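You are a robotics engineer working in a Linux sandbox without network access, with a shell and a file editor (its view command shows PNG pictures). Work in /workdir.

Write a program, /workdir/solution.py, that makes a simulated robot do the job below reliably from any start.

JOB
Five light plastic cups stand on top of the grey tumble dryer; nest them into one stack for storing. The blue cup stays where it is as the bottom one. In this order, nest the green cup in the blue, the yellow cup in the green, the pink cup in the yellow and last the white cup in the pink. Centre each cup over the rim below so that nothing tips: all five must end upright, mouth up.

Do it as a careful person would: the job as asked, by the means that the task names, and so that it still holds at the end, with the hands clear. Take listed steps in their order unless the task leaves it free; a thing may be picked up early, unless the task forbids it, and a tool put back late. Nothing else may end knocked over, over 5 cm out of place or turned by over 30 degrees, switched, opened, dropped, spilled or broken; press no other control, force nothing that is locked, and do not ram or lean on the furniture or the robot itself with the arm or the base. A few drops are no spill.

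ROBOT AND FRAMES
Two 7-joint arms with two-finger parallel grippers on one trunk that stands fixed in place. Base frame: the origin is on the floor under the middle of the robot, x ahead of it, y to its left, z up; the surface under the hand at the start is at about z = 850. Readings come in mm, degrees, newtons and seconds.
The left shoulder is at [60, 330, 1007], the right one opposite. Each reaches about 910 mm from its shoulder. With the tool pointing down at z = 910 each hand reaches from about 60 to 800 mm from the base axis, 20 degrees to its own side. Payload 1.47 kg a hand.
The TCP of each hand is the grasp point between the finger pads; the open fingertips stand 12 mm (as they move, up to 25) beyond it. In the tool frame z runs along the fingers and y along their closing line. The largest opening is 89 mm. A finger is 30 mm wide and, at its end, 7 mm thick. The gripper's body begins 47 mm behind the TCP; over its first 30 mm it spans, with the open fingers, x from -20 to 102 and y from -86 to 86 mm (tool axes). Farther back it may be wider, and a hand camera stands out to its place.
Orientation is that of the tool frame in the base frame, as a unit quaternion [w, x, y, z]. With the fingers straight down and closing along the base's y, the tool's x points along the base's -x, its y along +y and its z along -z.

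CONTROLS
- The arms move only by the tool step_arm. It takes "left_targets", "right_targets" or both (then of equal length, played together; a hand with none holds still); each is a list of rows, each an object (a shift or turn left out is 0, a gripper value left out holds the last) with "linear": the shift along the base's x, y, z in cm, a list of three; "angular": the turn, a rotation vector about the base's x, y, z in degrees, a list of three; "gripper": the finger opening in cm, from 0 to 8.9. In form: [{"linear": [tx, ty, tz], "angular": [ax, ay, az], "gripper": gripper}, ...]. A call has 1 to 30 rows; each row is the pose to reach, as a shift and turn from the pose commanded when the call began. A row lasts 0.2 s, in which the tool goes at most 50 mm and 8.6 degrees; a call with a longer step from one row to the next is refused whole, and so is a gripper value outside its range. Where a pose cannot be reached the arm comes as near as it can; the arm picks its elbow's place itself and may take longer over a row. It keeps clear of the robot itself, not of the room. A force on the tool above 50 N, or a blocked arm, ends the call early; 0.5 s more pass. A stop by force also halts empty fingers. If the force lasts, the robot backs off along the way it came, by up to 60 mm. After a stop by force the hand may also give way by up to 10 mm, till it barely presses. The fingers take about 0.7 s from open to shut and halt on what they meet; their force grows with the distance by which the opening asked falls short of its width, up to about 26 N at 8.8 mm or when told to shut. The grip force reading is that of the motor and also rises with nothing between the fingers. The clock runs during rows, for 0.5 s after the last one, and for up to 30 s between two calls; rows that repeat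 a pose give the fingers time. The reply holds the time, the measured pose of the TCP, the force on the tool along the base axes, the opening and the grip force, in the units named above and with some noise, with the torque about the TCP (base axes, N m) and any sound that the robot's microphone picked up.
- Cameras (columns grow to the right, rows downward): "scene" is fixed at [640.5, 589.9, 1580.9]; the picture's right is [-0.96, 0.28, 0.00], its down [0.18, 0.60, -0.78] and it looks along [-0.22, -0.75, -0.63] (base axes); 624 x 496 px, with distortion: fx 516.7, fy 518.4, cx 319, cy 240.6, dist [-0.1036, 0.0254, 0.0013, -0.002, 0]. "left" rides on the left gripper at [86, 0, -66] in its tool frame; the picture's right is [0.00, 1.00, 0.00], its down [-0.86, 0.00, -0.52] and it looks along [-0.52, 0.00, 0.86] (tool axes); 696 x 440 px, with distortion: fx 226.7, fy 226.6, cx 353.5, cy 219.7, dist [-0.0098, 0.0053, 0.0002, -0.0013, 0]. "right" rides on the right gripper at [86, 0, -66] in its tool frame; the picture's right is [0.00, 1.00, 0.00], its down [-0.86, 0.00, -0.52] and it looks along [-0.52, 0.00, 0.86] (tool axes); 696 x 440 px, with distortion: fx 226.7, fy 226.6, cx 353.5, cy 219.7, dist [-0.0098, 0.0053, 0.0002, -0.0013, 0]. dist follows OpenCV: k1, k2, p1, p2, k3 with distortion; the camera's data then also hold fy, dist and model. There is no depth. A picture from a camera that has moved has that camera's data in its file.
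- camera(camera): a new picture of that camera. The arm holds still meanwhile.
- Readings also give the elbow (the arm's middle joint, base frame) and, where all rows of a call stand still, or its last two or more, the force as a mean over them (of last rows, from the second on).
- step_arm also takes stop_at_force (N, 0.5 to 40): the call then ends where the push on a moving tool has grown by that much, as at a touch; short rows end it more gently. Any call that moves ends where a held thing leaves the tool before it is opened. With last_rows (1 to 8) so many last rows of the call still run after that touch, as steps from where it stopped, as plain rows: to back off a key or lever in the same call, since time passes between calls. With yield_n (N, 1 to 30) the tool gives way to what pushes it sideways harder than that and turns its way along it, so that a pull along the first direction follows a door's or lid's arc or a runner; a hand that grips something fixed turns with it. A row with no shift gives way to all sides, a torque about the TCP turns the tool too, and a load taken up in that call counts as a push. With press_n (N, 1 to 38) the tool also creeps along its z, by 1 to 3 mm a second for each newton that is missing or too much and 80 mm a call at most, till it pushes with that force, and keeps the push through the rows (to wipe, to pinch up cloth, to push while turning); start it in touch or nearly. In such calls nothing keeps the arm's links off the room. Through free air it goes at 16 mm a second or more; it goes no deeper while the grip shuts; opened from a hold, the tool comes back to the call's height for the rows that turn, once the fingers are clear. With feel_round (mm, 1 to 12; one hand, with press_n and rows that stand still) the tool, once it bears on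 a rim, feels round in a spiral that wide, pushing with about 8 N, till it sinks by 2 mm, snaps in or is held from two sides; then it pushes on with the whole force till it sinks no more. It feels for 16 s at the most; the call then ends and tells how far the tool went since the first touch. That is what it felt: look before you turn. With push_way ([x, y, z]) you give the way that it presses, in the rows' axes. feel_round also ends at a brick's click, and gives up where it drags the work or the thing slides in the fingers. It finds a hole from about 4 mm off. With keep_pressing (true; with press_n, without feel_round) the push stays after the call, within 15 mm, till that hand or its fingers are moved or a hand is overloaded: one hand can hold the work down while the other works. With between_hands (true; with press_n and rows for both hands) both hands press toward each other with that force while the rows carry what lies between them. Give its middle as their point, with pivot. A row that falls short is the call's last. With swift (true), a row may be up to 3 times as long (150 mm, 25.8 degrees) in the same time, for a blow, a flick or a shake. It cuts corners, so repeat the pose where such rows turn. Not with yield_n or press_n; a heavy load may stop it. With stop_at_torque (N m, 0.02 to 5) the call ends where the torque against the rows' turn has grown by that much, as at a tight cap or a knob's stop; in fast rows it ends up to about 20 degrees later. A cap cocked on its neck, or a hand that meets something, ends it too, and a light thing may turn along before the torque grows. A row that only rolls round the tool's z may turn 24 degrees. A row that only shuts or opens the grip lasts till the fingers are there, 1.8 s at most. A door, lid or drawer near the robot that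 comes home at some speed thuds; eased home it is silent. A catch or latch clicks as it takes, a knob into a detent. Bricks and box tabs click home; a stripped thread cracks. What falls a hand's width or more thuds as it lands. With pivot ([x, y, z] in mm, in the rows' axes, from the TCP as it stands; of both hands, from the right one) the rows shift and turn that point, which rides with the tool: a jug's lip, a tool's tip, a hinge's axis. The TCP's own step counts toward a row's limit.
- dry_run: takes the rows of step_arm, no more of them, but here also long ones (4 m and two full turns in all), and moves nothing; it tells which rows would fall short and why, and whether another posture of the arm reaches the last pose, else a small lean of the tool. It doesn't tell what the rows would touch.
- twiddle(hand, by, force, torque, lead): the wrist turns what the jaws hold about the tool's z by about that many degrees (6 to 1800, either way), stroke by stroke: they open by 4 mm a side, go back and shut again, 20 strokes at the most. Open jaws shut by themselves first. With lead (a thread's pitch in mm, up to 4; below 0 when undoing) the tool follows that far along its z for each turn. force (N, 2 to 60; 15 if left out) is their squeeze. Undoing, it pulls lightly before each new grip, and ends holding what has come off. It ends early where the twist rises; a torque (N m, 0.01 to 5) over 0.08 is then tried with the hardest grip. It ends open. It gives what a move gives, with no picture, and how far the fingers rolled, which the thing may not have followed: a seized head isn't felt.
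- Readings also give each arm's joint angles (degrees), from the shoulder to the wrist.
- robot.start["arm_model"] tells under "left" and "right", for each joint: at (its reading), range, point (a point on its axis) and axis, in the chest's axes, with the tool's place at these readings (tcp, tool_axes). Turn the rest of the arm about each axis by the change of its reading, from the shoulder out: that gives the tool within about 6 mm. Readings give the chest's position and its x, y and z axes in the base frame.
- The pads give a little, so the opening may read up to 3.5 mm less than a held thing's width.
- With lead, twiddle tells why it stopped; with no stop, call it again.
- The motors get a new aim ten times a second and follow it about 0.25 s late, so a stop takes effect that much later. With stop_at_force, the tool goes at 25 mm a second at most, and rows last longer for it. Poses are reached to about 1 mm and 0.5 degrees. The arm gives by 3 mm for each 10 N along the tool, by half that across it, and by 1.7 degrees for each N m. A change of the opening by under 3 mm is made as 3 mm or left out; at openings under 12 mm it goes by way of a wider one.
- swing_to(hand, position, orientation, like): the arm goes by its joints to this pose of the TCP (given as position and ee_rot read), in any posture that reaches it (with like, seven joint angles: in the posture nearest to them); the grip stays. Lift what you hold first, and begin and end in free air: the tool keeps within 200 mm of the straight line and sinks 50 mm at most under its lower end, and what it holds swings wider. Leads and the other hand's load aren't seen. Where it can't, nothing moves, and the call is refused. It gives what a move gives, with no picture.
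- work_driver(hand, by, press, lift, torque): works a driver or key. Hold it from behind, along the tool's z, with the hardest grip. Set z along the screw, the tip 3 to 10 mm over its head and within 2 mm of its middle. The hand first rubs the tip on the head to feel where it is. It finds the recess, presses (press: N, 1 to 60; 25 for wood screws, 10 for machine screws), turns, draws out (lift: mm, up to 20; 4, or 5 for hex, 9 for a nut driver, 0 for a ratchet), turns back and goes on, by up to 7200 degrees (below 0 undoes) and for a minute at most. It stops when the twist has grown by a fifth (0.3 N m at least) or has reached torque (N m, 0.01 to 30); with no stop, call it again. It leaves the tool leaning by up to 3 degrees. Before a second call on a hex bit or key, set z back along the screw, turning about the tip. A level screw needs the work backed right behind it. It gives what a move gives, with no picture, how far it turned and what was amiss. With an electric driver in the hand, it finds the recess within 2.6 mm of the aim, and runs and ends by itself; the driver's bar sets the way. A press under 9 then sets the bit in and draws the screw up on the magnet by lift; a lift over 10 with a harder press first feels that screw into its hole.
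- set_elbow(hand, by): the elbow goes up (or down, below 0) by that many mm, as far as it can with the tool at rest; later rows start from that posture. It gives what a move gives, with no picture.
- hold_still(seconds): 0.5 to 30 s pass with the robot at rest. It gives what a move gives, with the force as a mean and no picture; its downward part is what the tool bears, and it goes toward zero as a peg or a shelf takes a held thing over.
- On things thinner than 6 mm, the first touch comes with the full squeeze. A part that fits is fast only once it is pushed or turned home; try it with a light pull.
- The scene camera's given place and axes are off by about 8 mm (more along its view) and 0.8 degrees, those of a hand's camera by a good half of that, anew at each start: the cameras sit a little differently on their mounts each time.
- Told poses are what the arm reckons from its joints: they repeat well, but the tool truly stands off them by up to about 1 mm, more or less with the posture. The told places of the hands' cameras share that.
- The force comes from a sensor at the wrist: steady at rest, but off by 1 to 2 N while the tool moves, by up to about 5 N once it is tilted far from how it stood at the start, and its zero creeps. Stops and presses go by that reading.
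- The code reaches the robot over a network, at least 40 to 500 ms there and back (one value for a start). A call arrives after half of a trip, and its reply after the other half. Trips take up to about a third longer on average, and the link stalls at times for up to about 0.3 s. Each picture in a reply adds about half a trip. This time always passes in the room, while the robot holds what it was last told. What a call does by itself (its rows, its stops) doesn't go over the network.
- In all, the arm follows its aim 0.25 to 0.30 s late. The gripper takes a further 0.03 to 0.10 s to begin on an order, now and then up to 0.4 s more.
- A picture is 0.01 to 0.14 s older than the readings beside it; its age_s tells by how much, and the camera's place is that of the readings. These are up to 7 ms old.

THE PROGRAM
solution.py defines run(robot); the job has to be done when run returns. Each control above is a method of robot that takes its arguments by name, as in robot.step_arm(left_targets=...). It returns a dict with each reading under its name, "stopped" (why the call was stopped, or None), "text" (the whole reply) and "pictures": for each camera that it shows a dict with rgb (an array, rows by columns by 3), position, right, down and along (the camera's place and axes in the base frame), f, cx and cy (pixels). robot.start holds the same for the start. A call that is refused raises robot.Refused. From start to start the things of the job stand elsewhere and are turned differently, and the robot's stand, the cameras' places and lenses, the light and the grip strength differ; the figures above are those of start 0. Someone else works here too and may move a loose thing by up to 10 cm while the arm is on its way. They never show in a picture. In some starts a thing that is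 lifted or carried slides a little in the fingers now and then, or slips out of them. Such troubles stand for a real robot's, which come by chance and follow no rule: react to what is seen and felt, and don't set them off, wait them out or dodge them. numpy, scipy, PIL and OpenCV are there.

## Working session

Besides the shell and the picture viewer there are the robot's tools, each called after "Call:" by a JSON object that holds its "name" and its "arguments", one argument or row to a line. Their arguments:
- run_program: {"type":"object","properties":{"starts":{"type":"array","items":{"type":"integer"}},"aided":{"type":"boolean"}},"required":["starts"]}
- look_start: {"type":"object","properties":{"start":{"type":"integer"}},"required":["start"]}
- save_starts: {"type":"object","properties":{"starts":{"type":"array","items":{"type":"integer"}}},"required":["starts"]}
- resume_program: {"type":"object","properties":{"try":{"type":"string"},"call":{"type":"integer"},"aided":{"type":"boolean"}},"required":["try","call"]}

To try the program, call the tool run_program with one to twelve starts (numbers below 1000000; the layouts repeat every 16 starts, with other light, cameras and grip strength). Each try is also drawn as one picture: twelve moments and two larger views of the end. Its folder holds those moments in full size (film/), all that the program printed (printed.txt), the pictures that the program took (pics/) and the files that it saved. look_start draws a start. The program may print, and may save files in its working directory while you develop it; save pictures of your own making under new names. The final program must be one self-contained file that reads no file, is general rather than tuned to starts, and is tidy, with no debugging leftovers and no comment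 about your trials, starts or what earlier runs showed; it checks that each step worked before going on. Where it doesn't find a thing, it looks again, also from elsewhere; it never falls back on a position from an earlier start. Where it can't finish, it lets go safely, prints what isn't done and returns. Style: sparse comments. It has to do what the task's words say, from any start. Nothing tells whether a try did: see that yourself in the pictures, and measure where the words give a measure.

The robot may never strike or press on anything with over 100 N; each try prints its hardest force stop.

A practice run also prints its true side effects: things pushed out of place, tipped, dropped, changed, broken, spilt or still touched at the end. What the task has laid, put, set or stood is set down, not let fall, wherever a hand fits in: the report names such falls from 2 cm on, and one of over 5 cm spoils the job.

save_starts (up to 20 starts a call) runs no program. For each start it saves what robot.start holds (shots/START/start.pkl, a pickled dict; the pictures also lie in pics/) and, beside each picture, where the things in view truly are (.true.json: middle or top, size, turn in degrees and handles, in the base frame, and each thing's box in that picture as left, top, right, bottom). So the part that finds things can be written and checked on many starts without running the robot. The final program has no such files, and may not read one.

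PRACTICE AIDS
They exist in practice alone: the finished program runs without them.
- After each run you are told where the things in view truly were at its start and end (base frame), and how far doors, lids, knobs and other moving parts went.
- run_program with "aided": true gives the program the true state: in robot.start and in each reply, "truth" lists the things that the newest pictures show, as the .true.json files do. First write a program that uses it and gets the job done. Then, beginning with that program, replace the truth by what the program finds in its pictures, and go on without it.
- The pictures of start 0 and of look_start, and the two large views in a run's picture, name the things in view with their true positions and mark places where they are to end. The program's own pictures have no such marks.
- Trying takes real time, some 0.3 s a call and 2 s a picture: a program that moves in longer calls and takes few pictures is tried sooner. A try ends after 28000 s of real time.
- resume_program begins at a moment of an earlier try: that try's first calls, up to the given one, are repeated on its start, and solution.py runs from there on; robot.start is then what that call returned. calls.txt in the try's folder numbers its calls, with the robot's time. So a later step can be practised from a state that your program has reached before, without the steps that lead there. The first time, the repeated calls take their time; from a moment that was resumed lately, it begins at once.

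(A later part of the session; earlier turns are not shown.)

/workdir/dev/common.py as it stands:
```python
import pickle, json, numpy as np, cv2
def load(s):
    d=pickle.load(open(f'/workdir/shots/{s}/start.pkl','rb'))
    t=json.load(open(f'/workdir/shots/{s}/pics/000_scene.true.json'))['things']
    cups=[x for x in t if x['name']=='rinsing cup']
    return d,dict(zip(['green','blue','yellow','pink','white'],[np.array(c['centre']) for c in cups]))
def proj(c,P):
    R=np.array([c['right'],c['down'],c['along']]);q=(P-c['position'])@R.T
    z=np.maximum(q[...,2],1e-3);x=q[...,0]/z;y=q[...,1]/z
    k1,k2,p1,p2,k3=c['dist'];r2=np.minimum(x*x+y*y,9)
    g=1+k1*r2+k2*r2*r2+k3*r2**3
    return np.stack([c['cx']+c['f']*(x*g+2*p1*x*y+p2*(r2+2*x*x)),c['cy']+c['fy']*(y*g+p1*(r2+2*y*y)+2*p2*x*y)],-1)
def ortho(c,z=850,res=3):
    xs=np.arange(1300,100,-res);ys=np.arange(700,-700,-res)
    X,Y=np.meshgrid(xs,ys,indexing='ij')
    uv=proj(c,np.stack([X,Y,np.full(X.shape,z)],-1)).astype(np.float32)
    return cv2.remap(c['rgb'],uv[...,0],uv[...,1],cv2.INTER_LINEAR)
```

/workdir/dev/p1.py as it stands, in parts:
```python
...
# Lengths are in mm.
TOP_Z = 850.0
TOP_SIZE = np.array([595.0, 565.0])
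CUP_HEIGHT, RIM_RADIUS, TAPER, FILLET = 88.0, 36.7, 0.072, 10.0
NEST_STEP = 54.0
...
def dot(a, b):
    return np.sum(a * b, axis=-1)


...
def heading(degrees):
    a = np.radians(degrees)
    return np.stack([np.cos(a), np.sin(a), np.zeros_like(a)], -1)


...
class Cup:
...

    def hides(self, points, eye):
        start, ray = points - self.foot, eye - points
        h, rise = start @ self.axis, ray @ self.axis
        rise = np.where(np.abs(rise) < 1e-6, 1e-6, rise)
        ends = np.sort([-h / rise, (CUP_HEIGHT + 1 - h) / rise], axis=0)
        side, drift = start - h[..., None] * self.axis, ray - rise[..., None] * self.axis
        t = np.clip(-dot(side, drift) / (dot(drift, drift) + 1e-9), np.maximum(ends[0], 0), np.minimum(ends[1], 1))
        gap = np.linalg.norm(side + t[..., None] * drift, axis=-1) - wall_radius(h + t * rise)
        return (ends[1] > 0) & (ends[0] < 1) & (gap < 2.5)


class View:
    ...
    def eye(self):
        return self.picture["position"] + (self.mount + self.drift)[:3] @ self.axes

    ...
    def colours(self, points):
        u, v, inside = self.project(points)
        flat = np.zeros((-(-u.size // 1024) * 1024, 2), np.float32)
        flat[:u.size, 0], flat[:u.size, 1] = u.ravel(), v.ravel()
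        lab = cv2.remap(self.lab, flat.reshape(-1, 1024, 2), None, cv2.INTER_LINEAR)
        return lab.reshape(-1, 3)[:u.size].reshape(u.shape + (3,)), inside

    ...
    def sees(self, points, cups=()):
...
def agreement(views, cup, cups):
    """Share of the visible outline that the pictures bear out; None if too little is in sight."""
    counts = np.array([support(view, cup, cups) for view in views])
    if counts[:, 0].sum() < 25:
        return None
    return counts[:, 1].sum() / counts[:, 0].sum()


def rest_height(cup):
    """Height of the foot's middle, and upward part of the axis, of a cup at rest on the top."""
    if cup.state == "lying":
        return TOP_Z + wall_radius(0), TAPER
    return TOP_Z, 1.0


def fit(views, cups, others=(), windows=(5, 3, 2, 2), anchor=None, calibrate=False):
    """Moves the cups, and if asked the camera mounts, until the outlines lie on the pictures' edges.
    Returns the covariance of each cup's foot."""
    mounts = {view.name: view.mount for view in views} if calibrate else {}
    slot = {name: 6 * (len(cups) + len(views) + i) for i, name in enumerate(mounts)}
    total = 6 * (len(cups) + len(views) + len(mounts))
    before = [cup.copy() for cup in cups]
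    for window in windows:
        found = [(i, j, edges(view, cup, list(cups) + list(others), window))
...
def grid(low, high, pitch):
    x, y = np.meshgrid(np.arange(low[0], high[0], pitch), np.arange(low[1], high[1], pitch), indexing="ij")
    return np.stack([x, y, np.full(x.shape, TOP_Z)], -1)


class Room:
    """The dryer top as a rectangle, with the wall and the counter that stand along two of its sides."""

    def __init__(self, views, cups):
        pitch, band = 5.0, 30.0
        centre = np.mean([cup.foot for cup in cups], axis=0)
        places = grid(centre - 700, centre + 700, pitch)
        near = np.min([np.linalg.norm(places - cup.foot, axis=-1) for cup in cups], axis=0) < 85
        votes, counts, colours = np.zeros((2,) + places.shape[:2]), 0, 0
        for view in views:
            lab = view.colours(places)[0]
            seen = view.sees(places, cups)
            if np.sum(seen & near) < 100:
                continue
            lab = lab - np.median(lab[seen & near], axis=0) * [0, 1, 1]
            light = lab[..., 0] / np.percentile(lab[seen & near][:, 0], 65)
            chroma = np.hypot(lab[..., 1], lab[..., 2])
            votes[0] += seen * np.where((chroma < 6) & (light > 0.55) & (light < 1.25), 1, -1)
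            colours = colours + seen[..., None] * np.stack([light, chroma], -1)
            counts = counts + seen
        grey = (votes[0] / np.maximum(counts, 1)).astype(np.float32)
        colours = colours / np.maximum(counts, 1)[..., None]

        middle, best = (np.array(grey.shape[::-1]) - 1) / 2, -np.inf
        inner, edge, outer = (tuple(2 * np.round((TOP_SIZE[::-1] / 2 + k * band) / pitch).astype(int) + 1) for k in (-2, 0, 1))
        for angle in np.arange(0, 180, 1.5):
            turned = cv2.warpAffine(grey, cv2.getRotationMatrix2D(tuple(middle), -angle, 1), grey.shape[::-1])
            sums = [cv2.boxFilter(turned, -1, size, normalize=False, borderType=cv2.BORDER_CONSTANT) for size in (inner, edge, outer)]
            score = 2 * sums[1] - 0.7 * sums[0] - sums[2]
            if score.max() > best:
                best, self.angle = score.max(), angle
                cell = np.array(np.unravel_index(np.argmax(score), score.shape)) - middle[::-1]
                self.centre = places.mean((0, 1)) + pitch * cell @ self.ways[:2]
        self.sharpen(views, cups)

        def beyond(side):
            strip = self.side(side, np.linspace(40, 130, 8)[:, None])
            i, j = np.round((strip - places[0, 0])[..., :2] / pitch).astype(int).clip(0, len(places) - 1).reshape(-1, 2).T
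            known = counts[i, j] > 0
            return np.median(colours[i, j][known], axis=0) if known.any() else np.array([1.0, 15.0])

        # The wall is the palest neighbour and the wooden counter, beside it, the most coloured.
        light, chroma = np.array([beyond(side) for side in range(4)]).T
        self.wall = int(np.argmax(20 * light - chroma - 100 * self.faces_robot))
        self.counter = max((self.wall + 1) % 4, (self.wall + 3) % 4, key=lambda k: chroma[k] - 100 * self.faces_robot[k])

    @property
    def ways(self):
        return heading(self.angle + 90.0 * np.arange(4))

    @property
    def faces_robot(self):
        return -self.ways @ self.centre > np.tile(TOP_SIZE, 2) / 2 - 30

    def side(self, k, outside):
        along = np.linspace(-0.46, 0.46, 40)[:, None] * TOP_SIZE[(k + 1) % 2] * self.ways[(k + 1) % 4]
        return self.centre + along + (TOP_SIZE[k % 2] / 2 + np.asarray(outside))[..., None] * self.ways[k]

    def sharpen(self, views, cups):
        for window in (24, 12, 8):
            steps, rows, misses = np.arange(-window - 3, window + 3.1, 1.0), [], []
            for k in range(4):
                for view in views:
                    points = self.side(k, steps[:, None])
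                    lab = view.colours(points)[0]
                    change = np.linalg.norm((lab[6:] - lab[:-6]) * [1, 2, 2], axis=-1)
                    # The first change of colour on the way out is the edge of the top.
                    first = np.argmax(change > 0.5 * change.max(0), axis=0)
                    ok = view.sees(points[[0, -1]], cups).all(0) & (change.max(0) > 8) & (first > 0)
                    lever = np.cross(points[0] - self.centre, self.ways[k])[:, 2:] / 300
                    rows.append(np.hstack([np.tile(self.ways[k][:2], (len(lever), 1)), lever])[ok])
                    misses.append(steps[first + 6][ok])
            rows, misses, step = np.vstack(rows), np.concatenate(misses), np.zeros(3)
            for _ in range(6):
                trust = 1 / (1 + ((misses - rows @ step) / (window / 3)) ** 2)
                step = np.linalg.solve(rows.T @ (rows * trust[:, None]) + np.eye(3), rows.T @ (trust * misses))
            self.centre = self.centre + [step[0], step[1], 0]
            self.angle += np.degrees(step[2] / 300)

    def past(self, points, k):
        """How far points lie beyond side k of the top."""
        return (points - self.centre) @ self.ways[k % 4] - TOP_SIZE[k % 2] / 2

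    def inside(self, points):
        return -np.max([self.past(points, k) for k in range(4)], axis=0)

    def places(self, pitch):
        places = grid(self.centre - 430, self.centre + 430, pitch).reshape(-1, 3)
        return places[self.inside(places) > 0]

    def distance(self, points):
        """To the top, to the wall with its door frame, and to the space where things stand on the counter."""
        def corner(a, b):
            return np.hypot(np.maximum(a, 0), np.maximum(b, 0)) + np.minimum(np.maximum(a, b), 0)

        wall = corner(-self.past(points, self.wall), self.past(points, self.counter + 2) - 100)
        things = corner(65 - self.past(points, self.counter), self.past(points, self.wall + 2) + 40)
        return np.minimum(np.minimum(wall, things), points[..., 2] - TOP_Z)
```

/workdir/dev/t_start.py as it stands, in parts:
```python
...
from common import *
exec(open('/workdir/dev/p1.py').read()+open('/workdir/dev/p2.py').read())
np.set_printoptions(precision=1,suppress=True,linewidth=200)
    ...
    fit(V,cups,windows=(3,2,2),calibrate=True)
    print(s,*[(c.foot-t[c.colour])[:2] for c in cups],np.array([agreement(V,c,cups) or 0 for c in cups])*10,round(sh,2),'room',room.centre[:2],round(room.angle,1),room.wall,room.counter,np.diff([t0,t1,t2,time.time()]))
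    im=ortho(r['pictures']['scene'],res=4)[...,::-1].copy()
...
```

```bash
cd /workdir; python3 - <<'E'
s=open('dev/p1.py').read()
a=s.index('class Room:')
s=s[:a]+'''class Room:
    """The dryer top as a rectangle, with the wall and the counter that stand along two of its sides."""

    def __init__(self, views, cups):
        pitch = 5.0
        centre = np.mean([cup.foot for cup in cups], axis=0)
        places = grid(centre - 700, centre + 700, pitch)
        near = np.min([np.linalg.norm(places - cup.foot, axis=-1) for cup in cups], axis=0) < 85
        votes, counts = np.zeros((2,) + places.shape[:2])
        looks = np.zeros(places.shape[:2] + (2,))
        for view in views:
            lab, seen = view.colours(places)[0], view.sees(places, cups)
            if np.sum(seen & near) < 100:
                continue
            light = lab[..., 0] / np.percentile(lab[seen & near][:, 0], 65)
            chroma = np.linalg.norm((lab - np.median(lab[seen & near], axis=0))[..., 1:], axis=-1)
            votes += seen * np.where((chroma < 6) & (light > 0.55) & (light < 1.25), 1, -1)
            looks += seen[..., None] * np.stack([light, chroma], -1)
            counts += seen
        grey = (votes / np.maximum(counts, 1)).astype(np.float32)
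        looks /= np.maximum(counts, 1)[..., None]

        middle, best = (np.array(grey.shape) - 1) / 2, -np.inf
        boxes = [(2 * round((TOP_SIDE / 2 + extra) / pitch) + 1,) * 2 for extra in (-60, 0, 40)]
        for angle in np.arange(0, 90, 1.5):
            turned = cv2.warpAffine(grey, cv2.getRotationMatrix2D(tuple(middle[::-1]), -angle, 1), grey.shape[::-1])
            core, top, around = (cv2.boxFilter(turned, -1, box, normalize=False, borderType=cv2.BORDER_CONSTANT)
                                 for box in boxes)
            score = 2 * top - 0.7 * core - around
            if score.max() > best:
                best, self.angle = score.max(), angle
                cell = np.array(np.unravel_index(np.argmax(score), score.shape)) - middle
                self.centre = places.mean((0, 1)) + pitch * cell @ self.ways[:2]
        self.half = np.full(4, TOP_SIDE / 2)
        self.sharpen(views, cups)

        def beyond(k):
            strip = self.side(k, np.linspace(40, 130, 8)[:, None]) - places[0, 0]
            i, j = np.round(strip[..., :2] / pitch).astype(int).clip(0, min(grey.shape) - 1).reshape(-1, 2).T
            known = counts[i, j] > 0
            return np.median(looks[i, j][known], axis=0) if known.any() else np.array([1.0, 15.0])

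        # The wall is the palest neighbour and the wooden counter, beside it, the most coloured.
        light, chroma = np.array([beyond(k) for k in range(4)]).T
        open_side = np.array([100.0 * (self.past(np.zeros(3), k) > 0) for k in range(4)])
        self.wall = int(np.argmax(20 * light - chroma - open_side))
        self.counter = max((self.wall + 1) % 4, (self.wall + 3) % 4, key=lambda k: chroma[k] - open_side[k])

    @property
    def ways(self):
        return heading(self.angle + 90.0 * np.arange(4))

    def side(self, k, outside):
        along = np.linspace(-0.45, 0.45, 40)[:, None] * TOP_SIDE * self.ways[(k + 1) % 4]
        return self.centre + along + (self.half[k] + np.asarray(outside))[..., None] * self.ways[k]

    def sharpen(self, views, cups):
        for window in (36, 18, 12):
            steps, rows, misses = np.arange(-window - 3, window + 3.1), [], []
            for k in range(4):
                for view in views:
                    points = self.side(k, steps[:, None])
                    lab = view.colours(points)[0]
                    change = np.linalg.norm((lab[6:] - lab[:-6]) * [1, 2, 2], axis=-1)
                    first = np.argmax(change > 0.5 * change.max(0), axis=0)
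                    good = view.sees(points[[0, -1]], cups).all(0) & (change.max(0) > 8) & (first > 0)
                    lever = np.cross(points[0] - self.centre, self.ways[k])[:, 2:] / 300
                    rows.append(np.hstack([np.tile(np.eye(4)[k], (len(lever), 1)), lever])[good])
                    misses.append(steps[first + 6][good])
            rows, misses, step = np.vstack(rows), np.concatenate(misses), np.zeros(5)
            for _ in range(6):
                trust = 1 / (1 + ((misses - rows @ step) / (window / 3)) ** 2)
                step = np.linalg.solve(rows.T @ (rows * trust[:, None]) + np.eye(5), rows.T @ (trust * misses))
            self.half += step[:4]
            self.angle += np.degrees(step[4] / 300)

    def past(self, points, k):
        """How far points lie beyond side k of the top."""
        return (points - self.centre) @ self.ways[k % 4] - self.half[k % 4]

    def inside(self, points):
        return -np.max([self.past(points, k) for k in range(4)], axis=0)

    def places(self, pitch):
        places = grid(self.centre - 450, self.centre + 450, pitch).reshape(-1, 3)
        return places[self.inside(places) > 0]

    def distance(self, points):
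        """To the wall with its door frame, and to the space where things stand on the counter."""
        def corner(a, b):
            return np.sqrt(np.maximum(a, 0) ** 2 + np.maximum(b, 0) ** 2) + np.minimum(np.maximum(a, b), 0)

        wall = corner(-self.past(points, self.wall), self.past(points, self.counter + 2) - 100)
        things = corner(65 - self.past(points, self.counter), self.past(points, self.wall + 2) + 40)
        return np.minimum(wall, things)

'''
s=s.replace("TOP_Z = 850.0\nTOP_SIZE = np.array([595.0, 565.0])\n","TOP_Z, TOP_SIDE = 850.0, 580.0\n")
a=s.index('def rest_height');b=s.index('def fit(')
s=s[:a]+s[b:]
s=s.replace('''    def hides(self, points, eye):''','''    def distance(self, points):
        offset = points - self.foot
        h = offset @ self.axis
        out = np.sqrt(np.maximum(dot(offset, offset) - h * h, 0)) - RIM_RADIUS
        end = np.maximum(h - CUP_HEIGHT, -h)
        return np.sqrt(np.maximum(out, 0) ** 2 + np.maximum(end, 0) ** 2) + np.minimum(np.maximum(out, end), 0)

    def hides(self, points, eye):''')
s=s.replace("    return np.sum(a * b, axis=-1)","    return np.einsum(\"...i,...i->...\", a, b)")
open('dev/p1.py','w').write(s)
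s=open('dev/t_start.py').read()
s=s.replace("room.centre[:2],","np.array([room.half[k%4]+room.centre@room.ways[k%4] for k in range(room.wall,room.wall+4)]),").replace("room.wall,room.counter,np","(room.counter-room.wall)%4,np").replace("round(room.angle,1)","round(room.angle+90*room.wall,1)").replace("*[(c.foot-t[c.colour])[:2] for c in cups],np.array([agreement(V,c,cups) or 0 for c in cups])*10,","")
open('dev/t_start.py','w').write(s)
E
python3 dev/t_start.py $(seq 0 15)
```

```text
0 0.88 room [ 436.5  907.9  137.  -312.2] 269.8 1 [0.6 0.4 1.5]
1 0.92 room [1083.9  255.7 -510.5  338.3] -0.1 1 [0.6 0.3 1.5]
2 0.87 room [ 797.4  760.7 -223.4 -161.7] 315.4 1 [0.4 0.4 1.6]
3 0.92 room [ 785.5  758.4 -214.5 -164.5] 314.8 1 [0.4 0.4 1.5]
4 0.86 room [ 392.8  954.6  179.5 -359.8] 270.2 1 [0.4 0.3 1.7]
5 0.91 room [ 438.6  911.   133.4 -314.9] 270.0 1 [0.4 0.3 1.4]
6 0.78 room [1082.6  265.6 -507.   329.3] -0.3 1 [0.4 0.3 1.5]
7 0.79 room [ 783.6  759.7 -210.9 -167.1] 314.5 1 [0.4 0.4 1.6]
8 0.9 room [ 738.4  805.9 -170.4 -214.4] 315.1 1 [0.4 0.4 1.4]
9 0.91 room [ 437.1  957.6  133.4 -361.6] 270.1 1 [0.3 0.4 1.5]
10 0.78 room [ 439.6 1009.1  136.9 -414.6] 269.9 1 [0.3 0.4 1.4]
11 0.83 room [ 442.   912.3  132.6 -314.5] 269.8 1 [0.4 0.4 1.5]
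12 0.88 room [ 781.6  755.1 -212.1 -164.8] 314.8 1 [0.5 0.4 1.4]
13 0.85 room [1089.5  160.1 -510.7  434.7] 0.0 1 [0.6 0.3 1.6]
14 0.84 room [ 887.2  755.5 -319.6 -164.5] 314.9 1 [0.4 0.4 1.5]
15 0.88 room [ 834.1  803.2 -264.  -211.5] 315.0 1 [0.4 0.4 1.5]
```

```bash
cd /workdir && ls -la . dev runs && cat dev/p1.py
```

```text
.:
total 32
drwxr-xr-x  7 agent agent 4096 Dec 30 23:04 .
drwxr-xr-x 22 root  root  4096 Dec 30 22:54 ..
drwxr-xr-x  2 agent agent 4096 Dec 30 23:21 dev
drwxr-xr-x  2 agent agent 4096 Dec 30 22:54 pics
drwxr-xr-x  6 agent agent 4096 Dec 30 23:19 runs
drwxr-xr-x 18 agent agent 4096 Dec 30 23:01 shots
-rw-r--r--  1 agent agent 2685 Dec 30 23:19 solution.py
drwxr-xr-x  3 agent agent 4096 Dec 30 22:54 start0

dev:
total 48
drwxr-xr-x 2 agent agent  4096 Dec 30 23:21 .
drwxr-xr-x 7 agent agent  4096 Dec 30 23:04 ..
-rw-r--r-- 1 agent agent   963 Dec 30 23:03 common.py
-rw-r--r-- 1 agent agent 21495 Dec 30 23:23 p1.py
-rw-r--r-- 1 agent agent  4039 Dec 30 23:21 p2.py
-rw-r--r-- 1 agent agent  1987 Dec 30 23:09 probe_head.py
-rw-r--r-- 1 agent agent  1568 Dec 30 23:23 t_start.py

runs:
total 24
drwxr-xr-x 6 agent agent 4096 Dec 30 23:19 .
drwxr-xr-x 7 agent agent 4096 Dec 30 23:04 ..
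drwxr-xr-x 4 agent agent 4096 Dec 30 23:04 002_start0
drwxr-xr-x 4 agent agent 4096 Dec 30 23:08 003_start0
drwxr-xr-x 4 agent agent 4096 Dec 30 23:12 004_start0
drwxr-xr-x 4 agent agent 4096 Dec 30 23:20 005_start8
"""Nest five plastic cups on the dryer top: green, yellow, pink and white into the blue one."""
import cv2
import numpy as np
from scipy.spatial.transform import Rotation

ORDER = ("blue", "green", "yellow", "pink", "white")
HUE = {"blue": -74.0, "green": 142.0, "yellow": 88.0, "pink": 12.0}
HANDS = ("left", "right")
UP = np.array([0.0, 0.0, 1.0])

# Lengths are in mm.
TOP_Z, TOP_SIDE = 850.0, 580.0
CUP_HEIGHT, RIM_RADIUS, TAPER, FILLET = 88.0, 36.7, 0.072, 10.0
NEST_STEP = 54.0


def unit(v):
    return v / np.maximum(np.linalg.norm(v, axis=-1, keepdims=True), 1e-9)


def dot(a, b):
    return np.einsum("...i,...i->...", a, b)


def turn(rotvec):
    rotvec = np.asarray(rotvec, float)
    return Rotation.from_rotvec(rotvec.reshape(-1, 3)).as_matrix().reshape(rotvec.shape + (3,))


def turn_between(first, second):
    step = second @ np.swapaxes(first, -1, -2)
    return Rotation.from_matrix(step.reshape(-1, 3, 3)).as_rotvec().reshape(step.shape[:-1])


def heading(degrees):
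    a = np.radians(degrees)
    return np.stack([np.cos(a), np.sin(a), np.zeros_like(a)], -1)


def bearing(v):
    return np.degrees(np.arctan2(v[..., 1], v[..., 0]))


def wall_radius(height):
    return RIM_RADIUS - TAPER * (CUP_HEIGHT - height)


# ---------------------------------------------------------------- seeing

class Cup:
    def __init__(self, colour, foot, axis=UP, state="standing"):
        self.colour = colour
        self.foot = np.array(foot, float)
        self.axis = np.array(axis, float)
        self.state = state  # standing, lying, held or nested

    def copy(self):
        return Cup(self.colour, self.foot, self.axis, self.state)

    def at(self, height):
        return self.foot + height * self.axis

    @property
    def rim(self):
        return self.at(CUP_HEIGHT)

    @property
    def lean(self):
        return np.degrees(np.arccos(np.clip(self.axis[2], -1, 1)))

    def distance(self, points):
        offset = points - self.foot
        h = offset @ self.axis
        out = np.sqrt(np.maximum(dot(offset, offset) - h * h, 0)) - RIM_RADIUS
        end = np.maximum(h - CUP_HEIGHT, -h)
        return np.sqrt(np.maximum(out, 0) ** 2 + np.maximum(end, 0) ** 2) + np.minimum(np.maximum(out, end), 0)

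    def hides(self, points, eye):
        start, ray = points - self.foot, eye - points
        h, rise = start @ self.axis, ray @ self.axis
        rise = np.where(np.abs(rise) < 1e-6, 1e-6, rise)
        ends = np.sort([-h / rise, (CUP_HEIGHT + 1 - h) / rise], axis=0)
        side, drift = start - h[..., None] * self.axis, ray - rise[..., None] * self.axis
        t = np.clip(-dot(side, drift) / (dot(drift, drift) + 1e-9), np.maximum(ends[0], 0), np.minimum(ends[1], 1))
        gap = np.linalg.norm(side + t[..., None] * drift, axis=-1) - wall_radius(h + t * rise)
        return (ends[1] > 0) & (ends[0] < 1) & (gap < 2.5)


class View:
    """One picture. `mount` is the camera's lasting pose error, `drift` that of this picture alone."""

    def __init__(self, name, picture, mount, balls, radii):
        self.name, self.picture, self.mount = name, picture, mount
        self.balls, self.radii = balls, radii
        self.drift = np.zeros(6)
        self.axes = Rotation.from_matrix([picture["right"], picture["down"], picture["along"]]).as_matrix()
        self.lab = cv2.cvtColor(np.asarray(picture["rgb"], np.float32) / 255, cv2.COLOR_RGB2Lab)
        self.lab = cv2.GaussianBlur(self.lab, (0, 0), 0.6)

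    @property
    def eye(self):
        return self.picture["position"] + (self.mount + self.drift)[:3] @ self.axes

    def project(self, points):
        p = self.picture
        q = (points - self.eye) @ (turn((self.mount + self.drift)[3:] @ self.axes) @ self.axes.T)
        depth = np.maximum(q[..., 2], 1.0)
        x, y = np.clip(q[..., 0] / depth, -2, 2), np.clip(q[..., 1] / depth, -2, 2)
        k1, k2, p1, p2, k3 = p.get("dist", np.zeros(5))
        r2 = x * x + y * y
        gain = 1 + r2 * (k1 + r2 * (k2 + r2 * k3))
        u = p["cx"] + p["f"] * (x * gain + 2 * p1 * x * y + p2 * (r2 + 2 * x * x))
        v = p["cy"] + p.get("fy", p["f"]) * (y * gain + p1 * (r2 + 2 * y * y) + 2 * p2 * x * y)
        rows, columns = self.lab.shape[:2]
        return u, v, (q[..., 2] > 20) & (u > 2) & (u < columns - 3) & (v > 2) & (v < rows - 3)

    def colours(self, points):
        u, v, inside = self.project(points)
        flat = np.zeros((-(-u.size // 1024) * 1024, 2), np.float32)
        flat[:u.size, 0], flat[:u.size, 1] = u.ravel(), v.ravel()
        lab = cv2.remap(self.lab, flat.reshape(-1, 1024, 2), None, cv2.INTER_LINEAR)
        return lab.reshape(-1, 3)[:u.size].reshape(u.shape + (3,)), inside

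    def pixel_size(self, points):
        offset = points - self.eye
        return np.maximum(offset @ self.axes[2], 20) / self.picture["f"]

    def sees(self, points, cups=()):
        eye = self.eye
        reach = np.linalg.norm(points - eye, axis=-1, keepdims=True)
        balls = self.balls - eye
        along = unit(points - eye) @ balls.T
        covered = (dot(balls, balls) - along ** 2 < self.radii ** 2) & (along > 0) & (along < reach)
        seen = self.project(points)[2] & ~covered.any(-1)
        for cup in cups:
            seen &= ~cup.hides(points, eye)
        return seen


def likeness(lab, colour):
    """Rises from any background into a cup of that colour."""
    if colour == "white":
        return lab[..., 0] - 1.5 * np.hypot(lab[..., 1], lab[..., 2])
    c, s = heading(HUE[colour])[:2]
    return lab[..., 1] * c + lab[..., 2] * s - 0.7 * np.abs(lab[..., 2] * c - lab[..., 1] * s)


def has_colour(lab, colour):
    chroma = np.hypot(lab[..., 1], lab[..., 2])
    if colour == "white":
        return (chroma < 13) & (lab[..., 0] > 18)
    c, s = heading(HUE[colour])[:2]
    return (chroma > (24 if colour == "yellow" else 11)) & (lab[..., 1] * c + lab[..., 2] * s > 0.93 * chroma)


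def outline(foot, axis, eye, n):
    """Points of the silhouettes of cups: points, outward normals, which ones count, and their part
    (0 rim, 1 side, 2 foot)."""
    foot, axis = foot[..., None, :], axis[..., None, :]
    eye_height = dot(eye - foot, axis)
    toward = eye - foot - eye_height[..., None] * axis + 1e-6
    far = np.linalg.norm(toward, axis=-1)
    first = unit(toward)
    second = np.cross(axis, first)
    graze = (RIM_RADIUS + (eye_height - CUP_HEIGHT) * TAPER) / far
    ring = (np.arange(4 * n) + 0.5) * np.pi / (2 * n)
    heights = np.linspace(FILLET + 3, CUP_HEIGHT - 4, n)

    def radial(angle):
        return np.cos(angle)[..., None] * first + np.sin(angle)[..., None] * second

    def facing(point, tangent, outward):
        normal = unit(np.cross(tangent, point - eye))
        return normal * np.sign(dot(normal, outward))[..., None]

    out = radial(ring)
    rim = foot + CUP_HEIGHT * axis + RIM_RADIUS * out
    rim_normal = facing(rim, np.cross(axis, out), out + axis)
    rim_on = (np.cos(ring) > graze) != (eye_height > CUP_HEIGHT)

    out = radial(np.arccos(np.clip(graze, -1, 1)) * np.repeat([1, -1], n))
    heights = np.tile(heights, 2)[:, None]
    side = foot + heights * axis + wall_radius(heights) * out
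    side_normal = unit(out - TAPER * axis)
    side_on = np.broadcast_to(np.abs(graze) < 0.95, side.shape[:-1])

    out = radial(ring[::2] + np.pi / (4 * n))
    core = foot + FILLET * axis + (wall_radius(FILLET) - FILLET) * out
    foot_normal = facing(core, np.cross(axis, out), out - axis)
    foot_on = (dot(foot_normal, axis) < -2 * TAPER) & (dot(foot_normal, out) > 0)

    return (np.concatenate([rim, side, core + FILLET * foot_normal], -2),
            np.concatenate([rim_normal, side_normal, foot_normal], -2),
            np.concatenate([rim_on, side_on, foot_on], -1),
            np.repeat([0, 1, 2], [4 * n, 2 * n, 2 * n]))


def edges(view, cup, cups, window):
    """For the visible outline points: point, normal, pixel size, offset of the edge (px), its weight."""
    points, normals, on, part = outline(cup.foot, cup.axis, view.eye, 16)
    on = on & view.sees(points, [other for other in cups if other.colour != cup.colour])
    points, normals, part = points[on], normals[on], part[on]
    if len(points) < 8:
        return None
    size = view.pixel_size(points)
    steps = np.arange(-window - 1.5, window + 1.51, 0.5)
    lab, inside = view.colours(points[:, None] + (size[:, None] * steps)[..., None] * normals[:, None])
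    level = likeness(lab, cup.colour)
    fall = level[:, :-4] - level[:, 4:]
    if cup.colour == "white":
        fall = np.where(part[:, None] == 0, fall, np.maximum(fall, -0.6 * fall))
    fall = fall * (has_colour(lab[:, :-4], cup.colour) & inside[:, :-4] & inside[:, 4:])
    steps = steps[2:-2]
    rank = np.sqrt(np.maximum(fall, 0)) * np.exp(-0.35 * (steps / window) ** 2)
    peak = (fall[:, 1:-1] >= fall[:, :-2]) & (fall[:, 1:-1] >= fall[:, 2:])
    best = 1 + np.argmax(rank[:, 1:-1] * peak, axis=1)
    before, top, after = (fall[np.arange(len(best)), best + k] for k in (-1, 0, 1))
    offset = steps[best] + 0.5 * np.clip(0.5 * (after - before) / np.maximum(2 * top - before - after, 1e-3), -0.5, 0.5)
    weight = np.clip((top - 2.5) / 6, 0, 1) * peak.any(axis=1)
    return points, normals, size, offset, weight, part


def support(view, cup, cups):
    """How many outline points are in sight, and how many of them lie on an edge."""
    found = edges(view, cup, cups, 3)
    if found is None:
        return 0, 0.0
    _, _, size, offset, weight, _ = found
    return len(offset), float(np.sum(weight * (np.abs(offset) < 1.0 + 0.5 / size)))


def agreement(views, cup, cups):
    """Share of the visible outline that the pictures bear out; None if too little is in sight."""
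    counts = np.array([support(view, cup, cups) for view in views])
    if counts[:, 0].sum() < 25:
        return None
    return counts[:, 1].sum() / counts[:, 0].sum()


def fit(views, cups, others=(), windows=(5, 3, 2, 2), anchor=None, calibrate=False):
    """Moves the cups, and if asked the camera mounts, until the outlines lie on the pictures' edges.
    Returns the covariance of each cup's foot."""
    mounts = {view.name: view.mount for view in views} if calibrate else {}
    slot = {name: 6 * (len(cups) + len(views) + i) for i, name in enumerate(mounts)}
    total = 6 * (len(cups) + len(views) + len(mounts))
    before = [cup.copy() for cup in cups]
    for window in windows:
        found = [(i, j, edges(view, cup, list(cups) + list(others), window))
                 for i, cup in enumerate(cups) for j, view in enumerate(views)]
        blocks, misses, weights = [np.zeros((0, total))], [[]], [[]]
        for i, j, edge in found:
            if edge is None:
                continue
            points, normals, size, offset, weight, part = edge
            view, block = views[j], np.zeros((len(points), total))
            block[:, 6 * i:6 * i + 6] = np.hstack([normals, np.cross(points - cups[i].foot, normals)])
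            camera = -np.hstack([normals @ view.axes.T, np.cross(points - view.eye, normals) @ view.axes.T])
            block[:, 6 * (len(cups) + j):][:, :6] = camera
            if calibrate:
                block[:, slot[view.name]:][:, :6] = camera
            blocks.append(block / size[:, None])
            misses.append(offset)
            weights.append(weight * np.where(part == 2, 0.3, 1.0))
        rows, misses, weights = np.vstack(blocks), np.concatenate(misses), np.concatenate(weights)

        spread, pull = np.ones(total), np.zeros(total)
        for i, (cup, old) in enumerate(zip(cups, before)):
            shift, tilt = {"standing": ([50, 50, 0.05], [0.02] * 3), "lying": ([50, 50, 0.3], [30] * 3),
                           "held": ([8, 8, 8], [5] * 3), "nested": ([50, 50, 2], [1] * 3)}[cup.state]
            spread[6 * i:6 * i + 6] = np.r_[shift, np.radians(tilt)]
            pull[6 * i:6 * i + 6] = np.r_[old.foot - cup.foot, np.cross(cup.axis, old.axis)]
        for j, view in enumerate(views):
            k = 6 * (len(cups) + j)
            loose = 0.01 if view.name == anchor else 0.4 if calibrate else 1.0
            spread[k:k + 6], pull[k:k + 6] = loose * np.repeat([0.7, 0.0015], 3), -view.drift
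        for name, k in slot.items():
            spread[k:k + 6] = np.repeat([8, 0.014] if name == "scene" else [4, 0.007], 3)
            pull[k:k + 6] = -mounts[name]

        step, scale = np.zeros(total), 0.25 * window + 0.1
        for attempt in range(5):
            trust = weights / (1 + ((misses - rows @ step) / (scale if attempt else 3 * scale)) ** 2) / (1.5 * scale) ** 2
            information = rows.T @ (rows * trust[:, None]) + np.diag(spread ** -2)
            step = np.linalg.solve(information, rows.T @ (trust * misses) + pull / spread ** 2)

        for i, cup in enumerate(cups):
            cup.foot += step[6 * i:6 * i + 3]
            cup.axis = turn(step[6 * i + 3:6 * i + 6]) @ cup.axis
            if cup.state == "lying":
                cup.axis = unit(unit(cup.axis * [1, 1, 0]) + TAPER * UP)
        for j, view in enumerate(views):
            view.drift += step[6 * (len(cups) + j):][:6]
        for name, k in slot.items():
            mounts[name] += step[k:k + 6]
    covariance = np.linalg.inv(information)
    return [covariance[6 * i:6 * i + 3, 6 * i:6 * i + 3] for i in range(len(cups))]


def rate(view, colour, feet, axes, cups, margin):
    """For many guessed poses: outline points in sight, and the evidence for an edge along them."""
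    points, normals, on, _ = outline(feet, axes, view.eye, 4)
    gap = np.maximum(margin, 1.5 * view.pixel_size(points))[..., None] * normals
    inner, outer = view.colours(points - gap)[0], view.colours(points + gap)[0]
    fall = likeness(inner, colour) - likeness(outer, colour)
    if colour == "white":
        fall = np.maximum(fall, -0.3 * fall)
    on = on & view.sees(points, cups)
    return on.sum(-1), np.sum(on * has_colour(inner, colour) * np.clip(fall / 16, 0, 1), -1)


def guesses(views, colour, places, cups=(), lying=False, margin=4.0, count=3):
    """The likeliest poses of a cup at rest over the given places."""
    for cup in cups:
        if cup.foot[2] < TOP_Z + 45:
            places = places[np.linalg.norm((places - cup.at(44))[:, :2], axis=1) > 58]
    middles = places + (wall_radius(44) if lying else 60) * UP
    likely = np.zeros(len(places), bool)
    for view in views:
        for shift in np.vstack([np.zeros(3), 22 * heading(np.arange(0, 360, 90))]):
            lab, inside = view.colours(middles + shift)
            likely |= inside & has_colour(lab, colour)
    places, middles = places[likely], middles[likely]
    if lying:
        ways = unit(heading(np.arange(0, 360, 20)) + TAPER * UP)
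        axes = np.tile(ways, (len(places), 1))
        feet = np.repeat(middles, len(ways), axis=0) - 44 * axes
    else:
        feet, axes = places, np.tile(UP, (len(places), 1))
    score = np.zeros(len(feet))
    for k in range(0, len(feet), 3000):
        part = slice(k, k + 3000)
        seen, evidence = np.sum([rate(view, colour, feet[part], axes[part], cups, margin) for view in views], axis=0)
        score[part] = evidence / (seen + 6)
    found = []
    while len(found) < count and len(score) and score.max() > 0.1:
        k = np.argmax(score)
        found.append(Cup(colour, feet[k], axes[k], "lying" if lying else "standing"))
        score[np.linalg.norm(feet - feet[k], axis=1) < 20] = 0
    return found


def best_of(views, candidates, cups):
    """Fits each candidate and returns the one that the pictures bear out best, with that share."""
    best, best_share = None, 0.0
    drifts = [view.drift.copy() for view in views]
    for cup in candidates:
        fit(views, [cup], cups, (8, 5, 3, 2))
        seen, borne = np.sum([support(view, cup, cups) for view in views], axis=0)
        for view, drift in zip(views, drifts):
            view.drift = drift.copy()
        if borne / (seen + 12) > best_share:
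            best, best_share = cup, borne / (seen + 12)
    return best, best_share


def grid(low, high, pitch):
    x, y = np.meshgrid(np.arange(low[0], high[0], pitch), np.arange(low[1], high[1], pitch), indexing="ij")
    return np.stack([x, y, np.full(x.shape, TOP_Z)], -1)


class Room:
    """The dryer top as a rectangle, with the wall and the counter that stand along two of its sides."""

    def __init__(self, views, cups):
        pitch = 5.0
        centre = np.mean([cup.foot for cup in cups], axis=0)
        places = grid(centre - 700, centre + 700, pitch)
        near = np.min([np.linalg.norm(places - cup.foot, axis=-1) for cup in cups], axis=0) < 85
        votes, counts = np.zeros((2,) + places.shape[:2])
        looks = np.zeros(places.shape[:2] + (2,))
        for view in views:
            lab, seen = view.colours(places)[0], view.sees(places, cups)
            if np.sum(seen & near) < 100:
                continue
            light = lab[..., 0] / np.percentile(lab[seen & near][:, 0], 65)
            chroma = np.linalg.norm((lab - np.median(lab[seen & near], axis=0))[..., 1:], axis=-1)
            votes += seen * np.where((chroma < 6) & (light > 0.55) & (light < 1.25), 1, -1)
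            looks += seen[..., None] * np.stack([light, chroma], -1)
            counts += seen
        grey = (votes / np.maximum(counts, 1)).astype(np.float32)
        looks /= np.maximum(counts, 1)[..., None]

        middle, best = (np.array(grey.shape) - 1) / 2, -np.inf
        boxes = [(2 * round((TOP_SIDE / 2 + extra) / pitch) + 1,) * 2 for extra in (-60, 0, 40)]
        for angle in np.arange(0, 90, 1.5):
            turned = cv2.warpAffine(grey, cv2.getRotationMatrix2D(tuple(middle[::-1]), -angle, 1), grey.shape[::-1])
            core, top, around = (cv2.boxFilter(turned, -1, box, normalize=False, borderType=cv2.BORDER_CONSTANT)
                                 for box in boxes)
            score = 2 * top - 0.7 * core - around
            if score.max() > best:
                best, self.angle = score.max(), angle
                cell = np.array(np.unravel_index(np.argmax(score), score.shape)) - middle
                self.centre = places.mean((0, 1)) + pitch * cell @ self.ways[:2]
        self.half = np.full(4, TOP_SIDE / 2)
        self.sharpen(views, cups)

        def beyond(k):
            strip = self.side(k, np.linspace(40, 130, 8)[:, None]) - places[0, 0]
            i, j = np.round(strip[..., :2] / pitch).astype(int).clip(0, min(grey.shape) - 1).reshape(-1, 2).T
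            known = counts[i, j] > 0
            return np.median(looks[i, j][known], axis=0) if known.any() else np.array([1.0, 15.0])

        # The wall is the palest neighbour and the wooden counter, beside it, the most coloured.
        light, chroma = np.array([beyond(k) for k in range(4)]).T
        open_side = np.array([100.0 * (self.past(np.zeros(3), k) > 0) for k in range(4)])
        self.wall = int(np.argmax(20 * light - chroma - open_side))
        self.counter = max((self.wall + 1) % 4, (self.wall + 3) % 4, key=lambda k: chroma[k] - open_side[k])

    @property
    def ways(self):
        return heading(self.angle + 90.0 * np.arange(4))

    def side(self, k, outside):
        along = np.linspace(-0.45, 0.45, 40)[:, None] * TOP_SIDE * self.ways[(k + 1) % 4]
        return self.centre + along + (self.half[k] + np.asarray(outside))[..., None] * self.ways[k]

    def sharpen(self, views, cups):
        for window in (36, 18, 12):
            steps, rows, misses = np.arange(-window - 3, window + 3.1), [], []
            for k in range(4):
                for view in views:
                    points = self.side(k, steps[:, None])
                    lab = view.colours(points)[0]
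                    change = np.linalg.norm((lab[6:] - lab[:-6]) * [1, 2, 2], axis=-1)
                    first = np.argmax(change > 0.5 * change.max(0), axis=0)
                    good = view.sees(points[[0, -1]], cups).all(0) & (change.max(0) > 8) & (first > 0)
                    lever = np.cross(points[0] - self.centre, self.ways[k])[:, 2:] / 300
                    rows.append(np.hstack([np.tile(np.eye(4)[k], (len(lever), 1)), lever])[good])
                    misses.append(steps[first + 6][good])
            rows, misses, step = np.vstack(rows), np.concatenate(misses), np.zeros(5)
            for _ in range(6):
                trust = 1 / (1 + ((misses - rows @ step) / (window / 3)) ** 2)
                step = np.linalg.solve(rows.T @ (rows * trust[:, None]) + np.eye(5), rows.T @ (trust * misses))
            self.half += step[:4]
            self.angle += np.degrees(step[4] / 300)

    def past(self, points, k):
        """How far points lie beyond side k of the top."""
        return (points - self.centre) @ self.ways[k % 4] - self.half[k % 4]

    def inside(self, points):
        return -np.max([self.past(points, k) for k in range(4)], axis=0)

    def places(self, pitch):
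        places = grid(self.centre - 450, self.centre + 450, pitch).reshape(-1, 3)
        return places[self.inside(places) > 0]

    def distance(self, points):
        """To the wall with its door frame, and to the space where things stand on the counter."""
        def corner(a, b):
            return np.sqrt(np.maximum(a, 0) ** 2 + np.maximum(b, 0) ** 2) + np.minimum(np.maximum(a, b), 0)

        wall = corner(-self.past(points, self.wall), self.past(points, self.counter + 2) - 100)
        things = corner(65 - self.past(points, self.counter), self.past(points, self.wall + 2) + 40)
        return np.minimum(wall, things)
```

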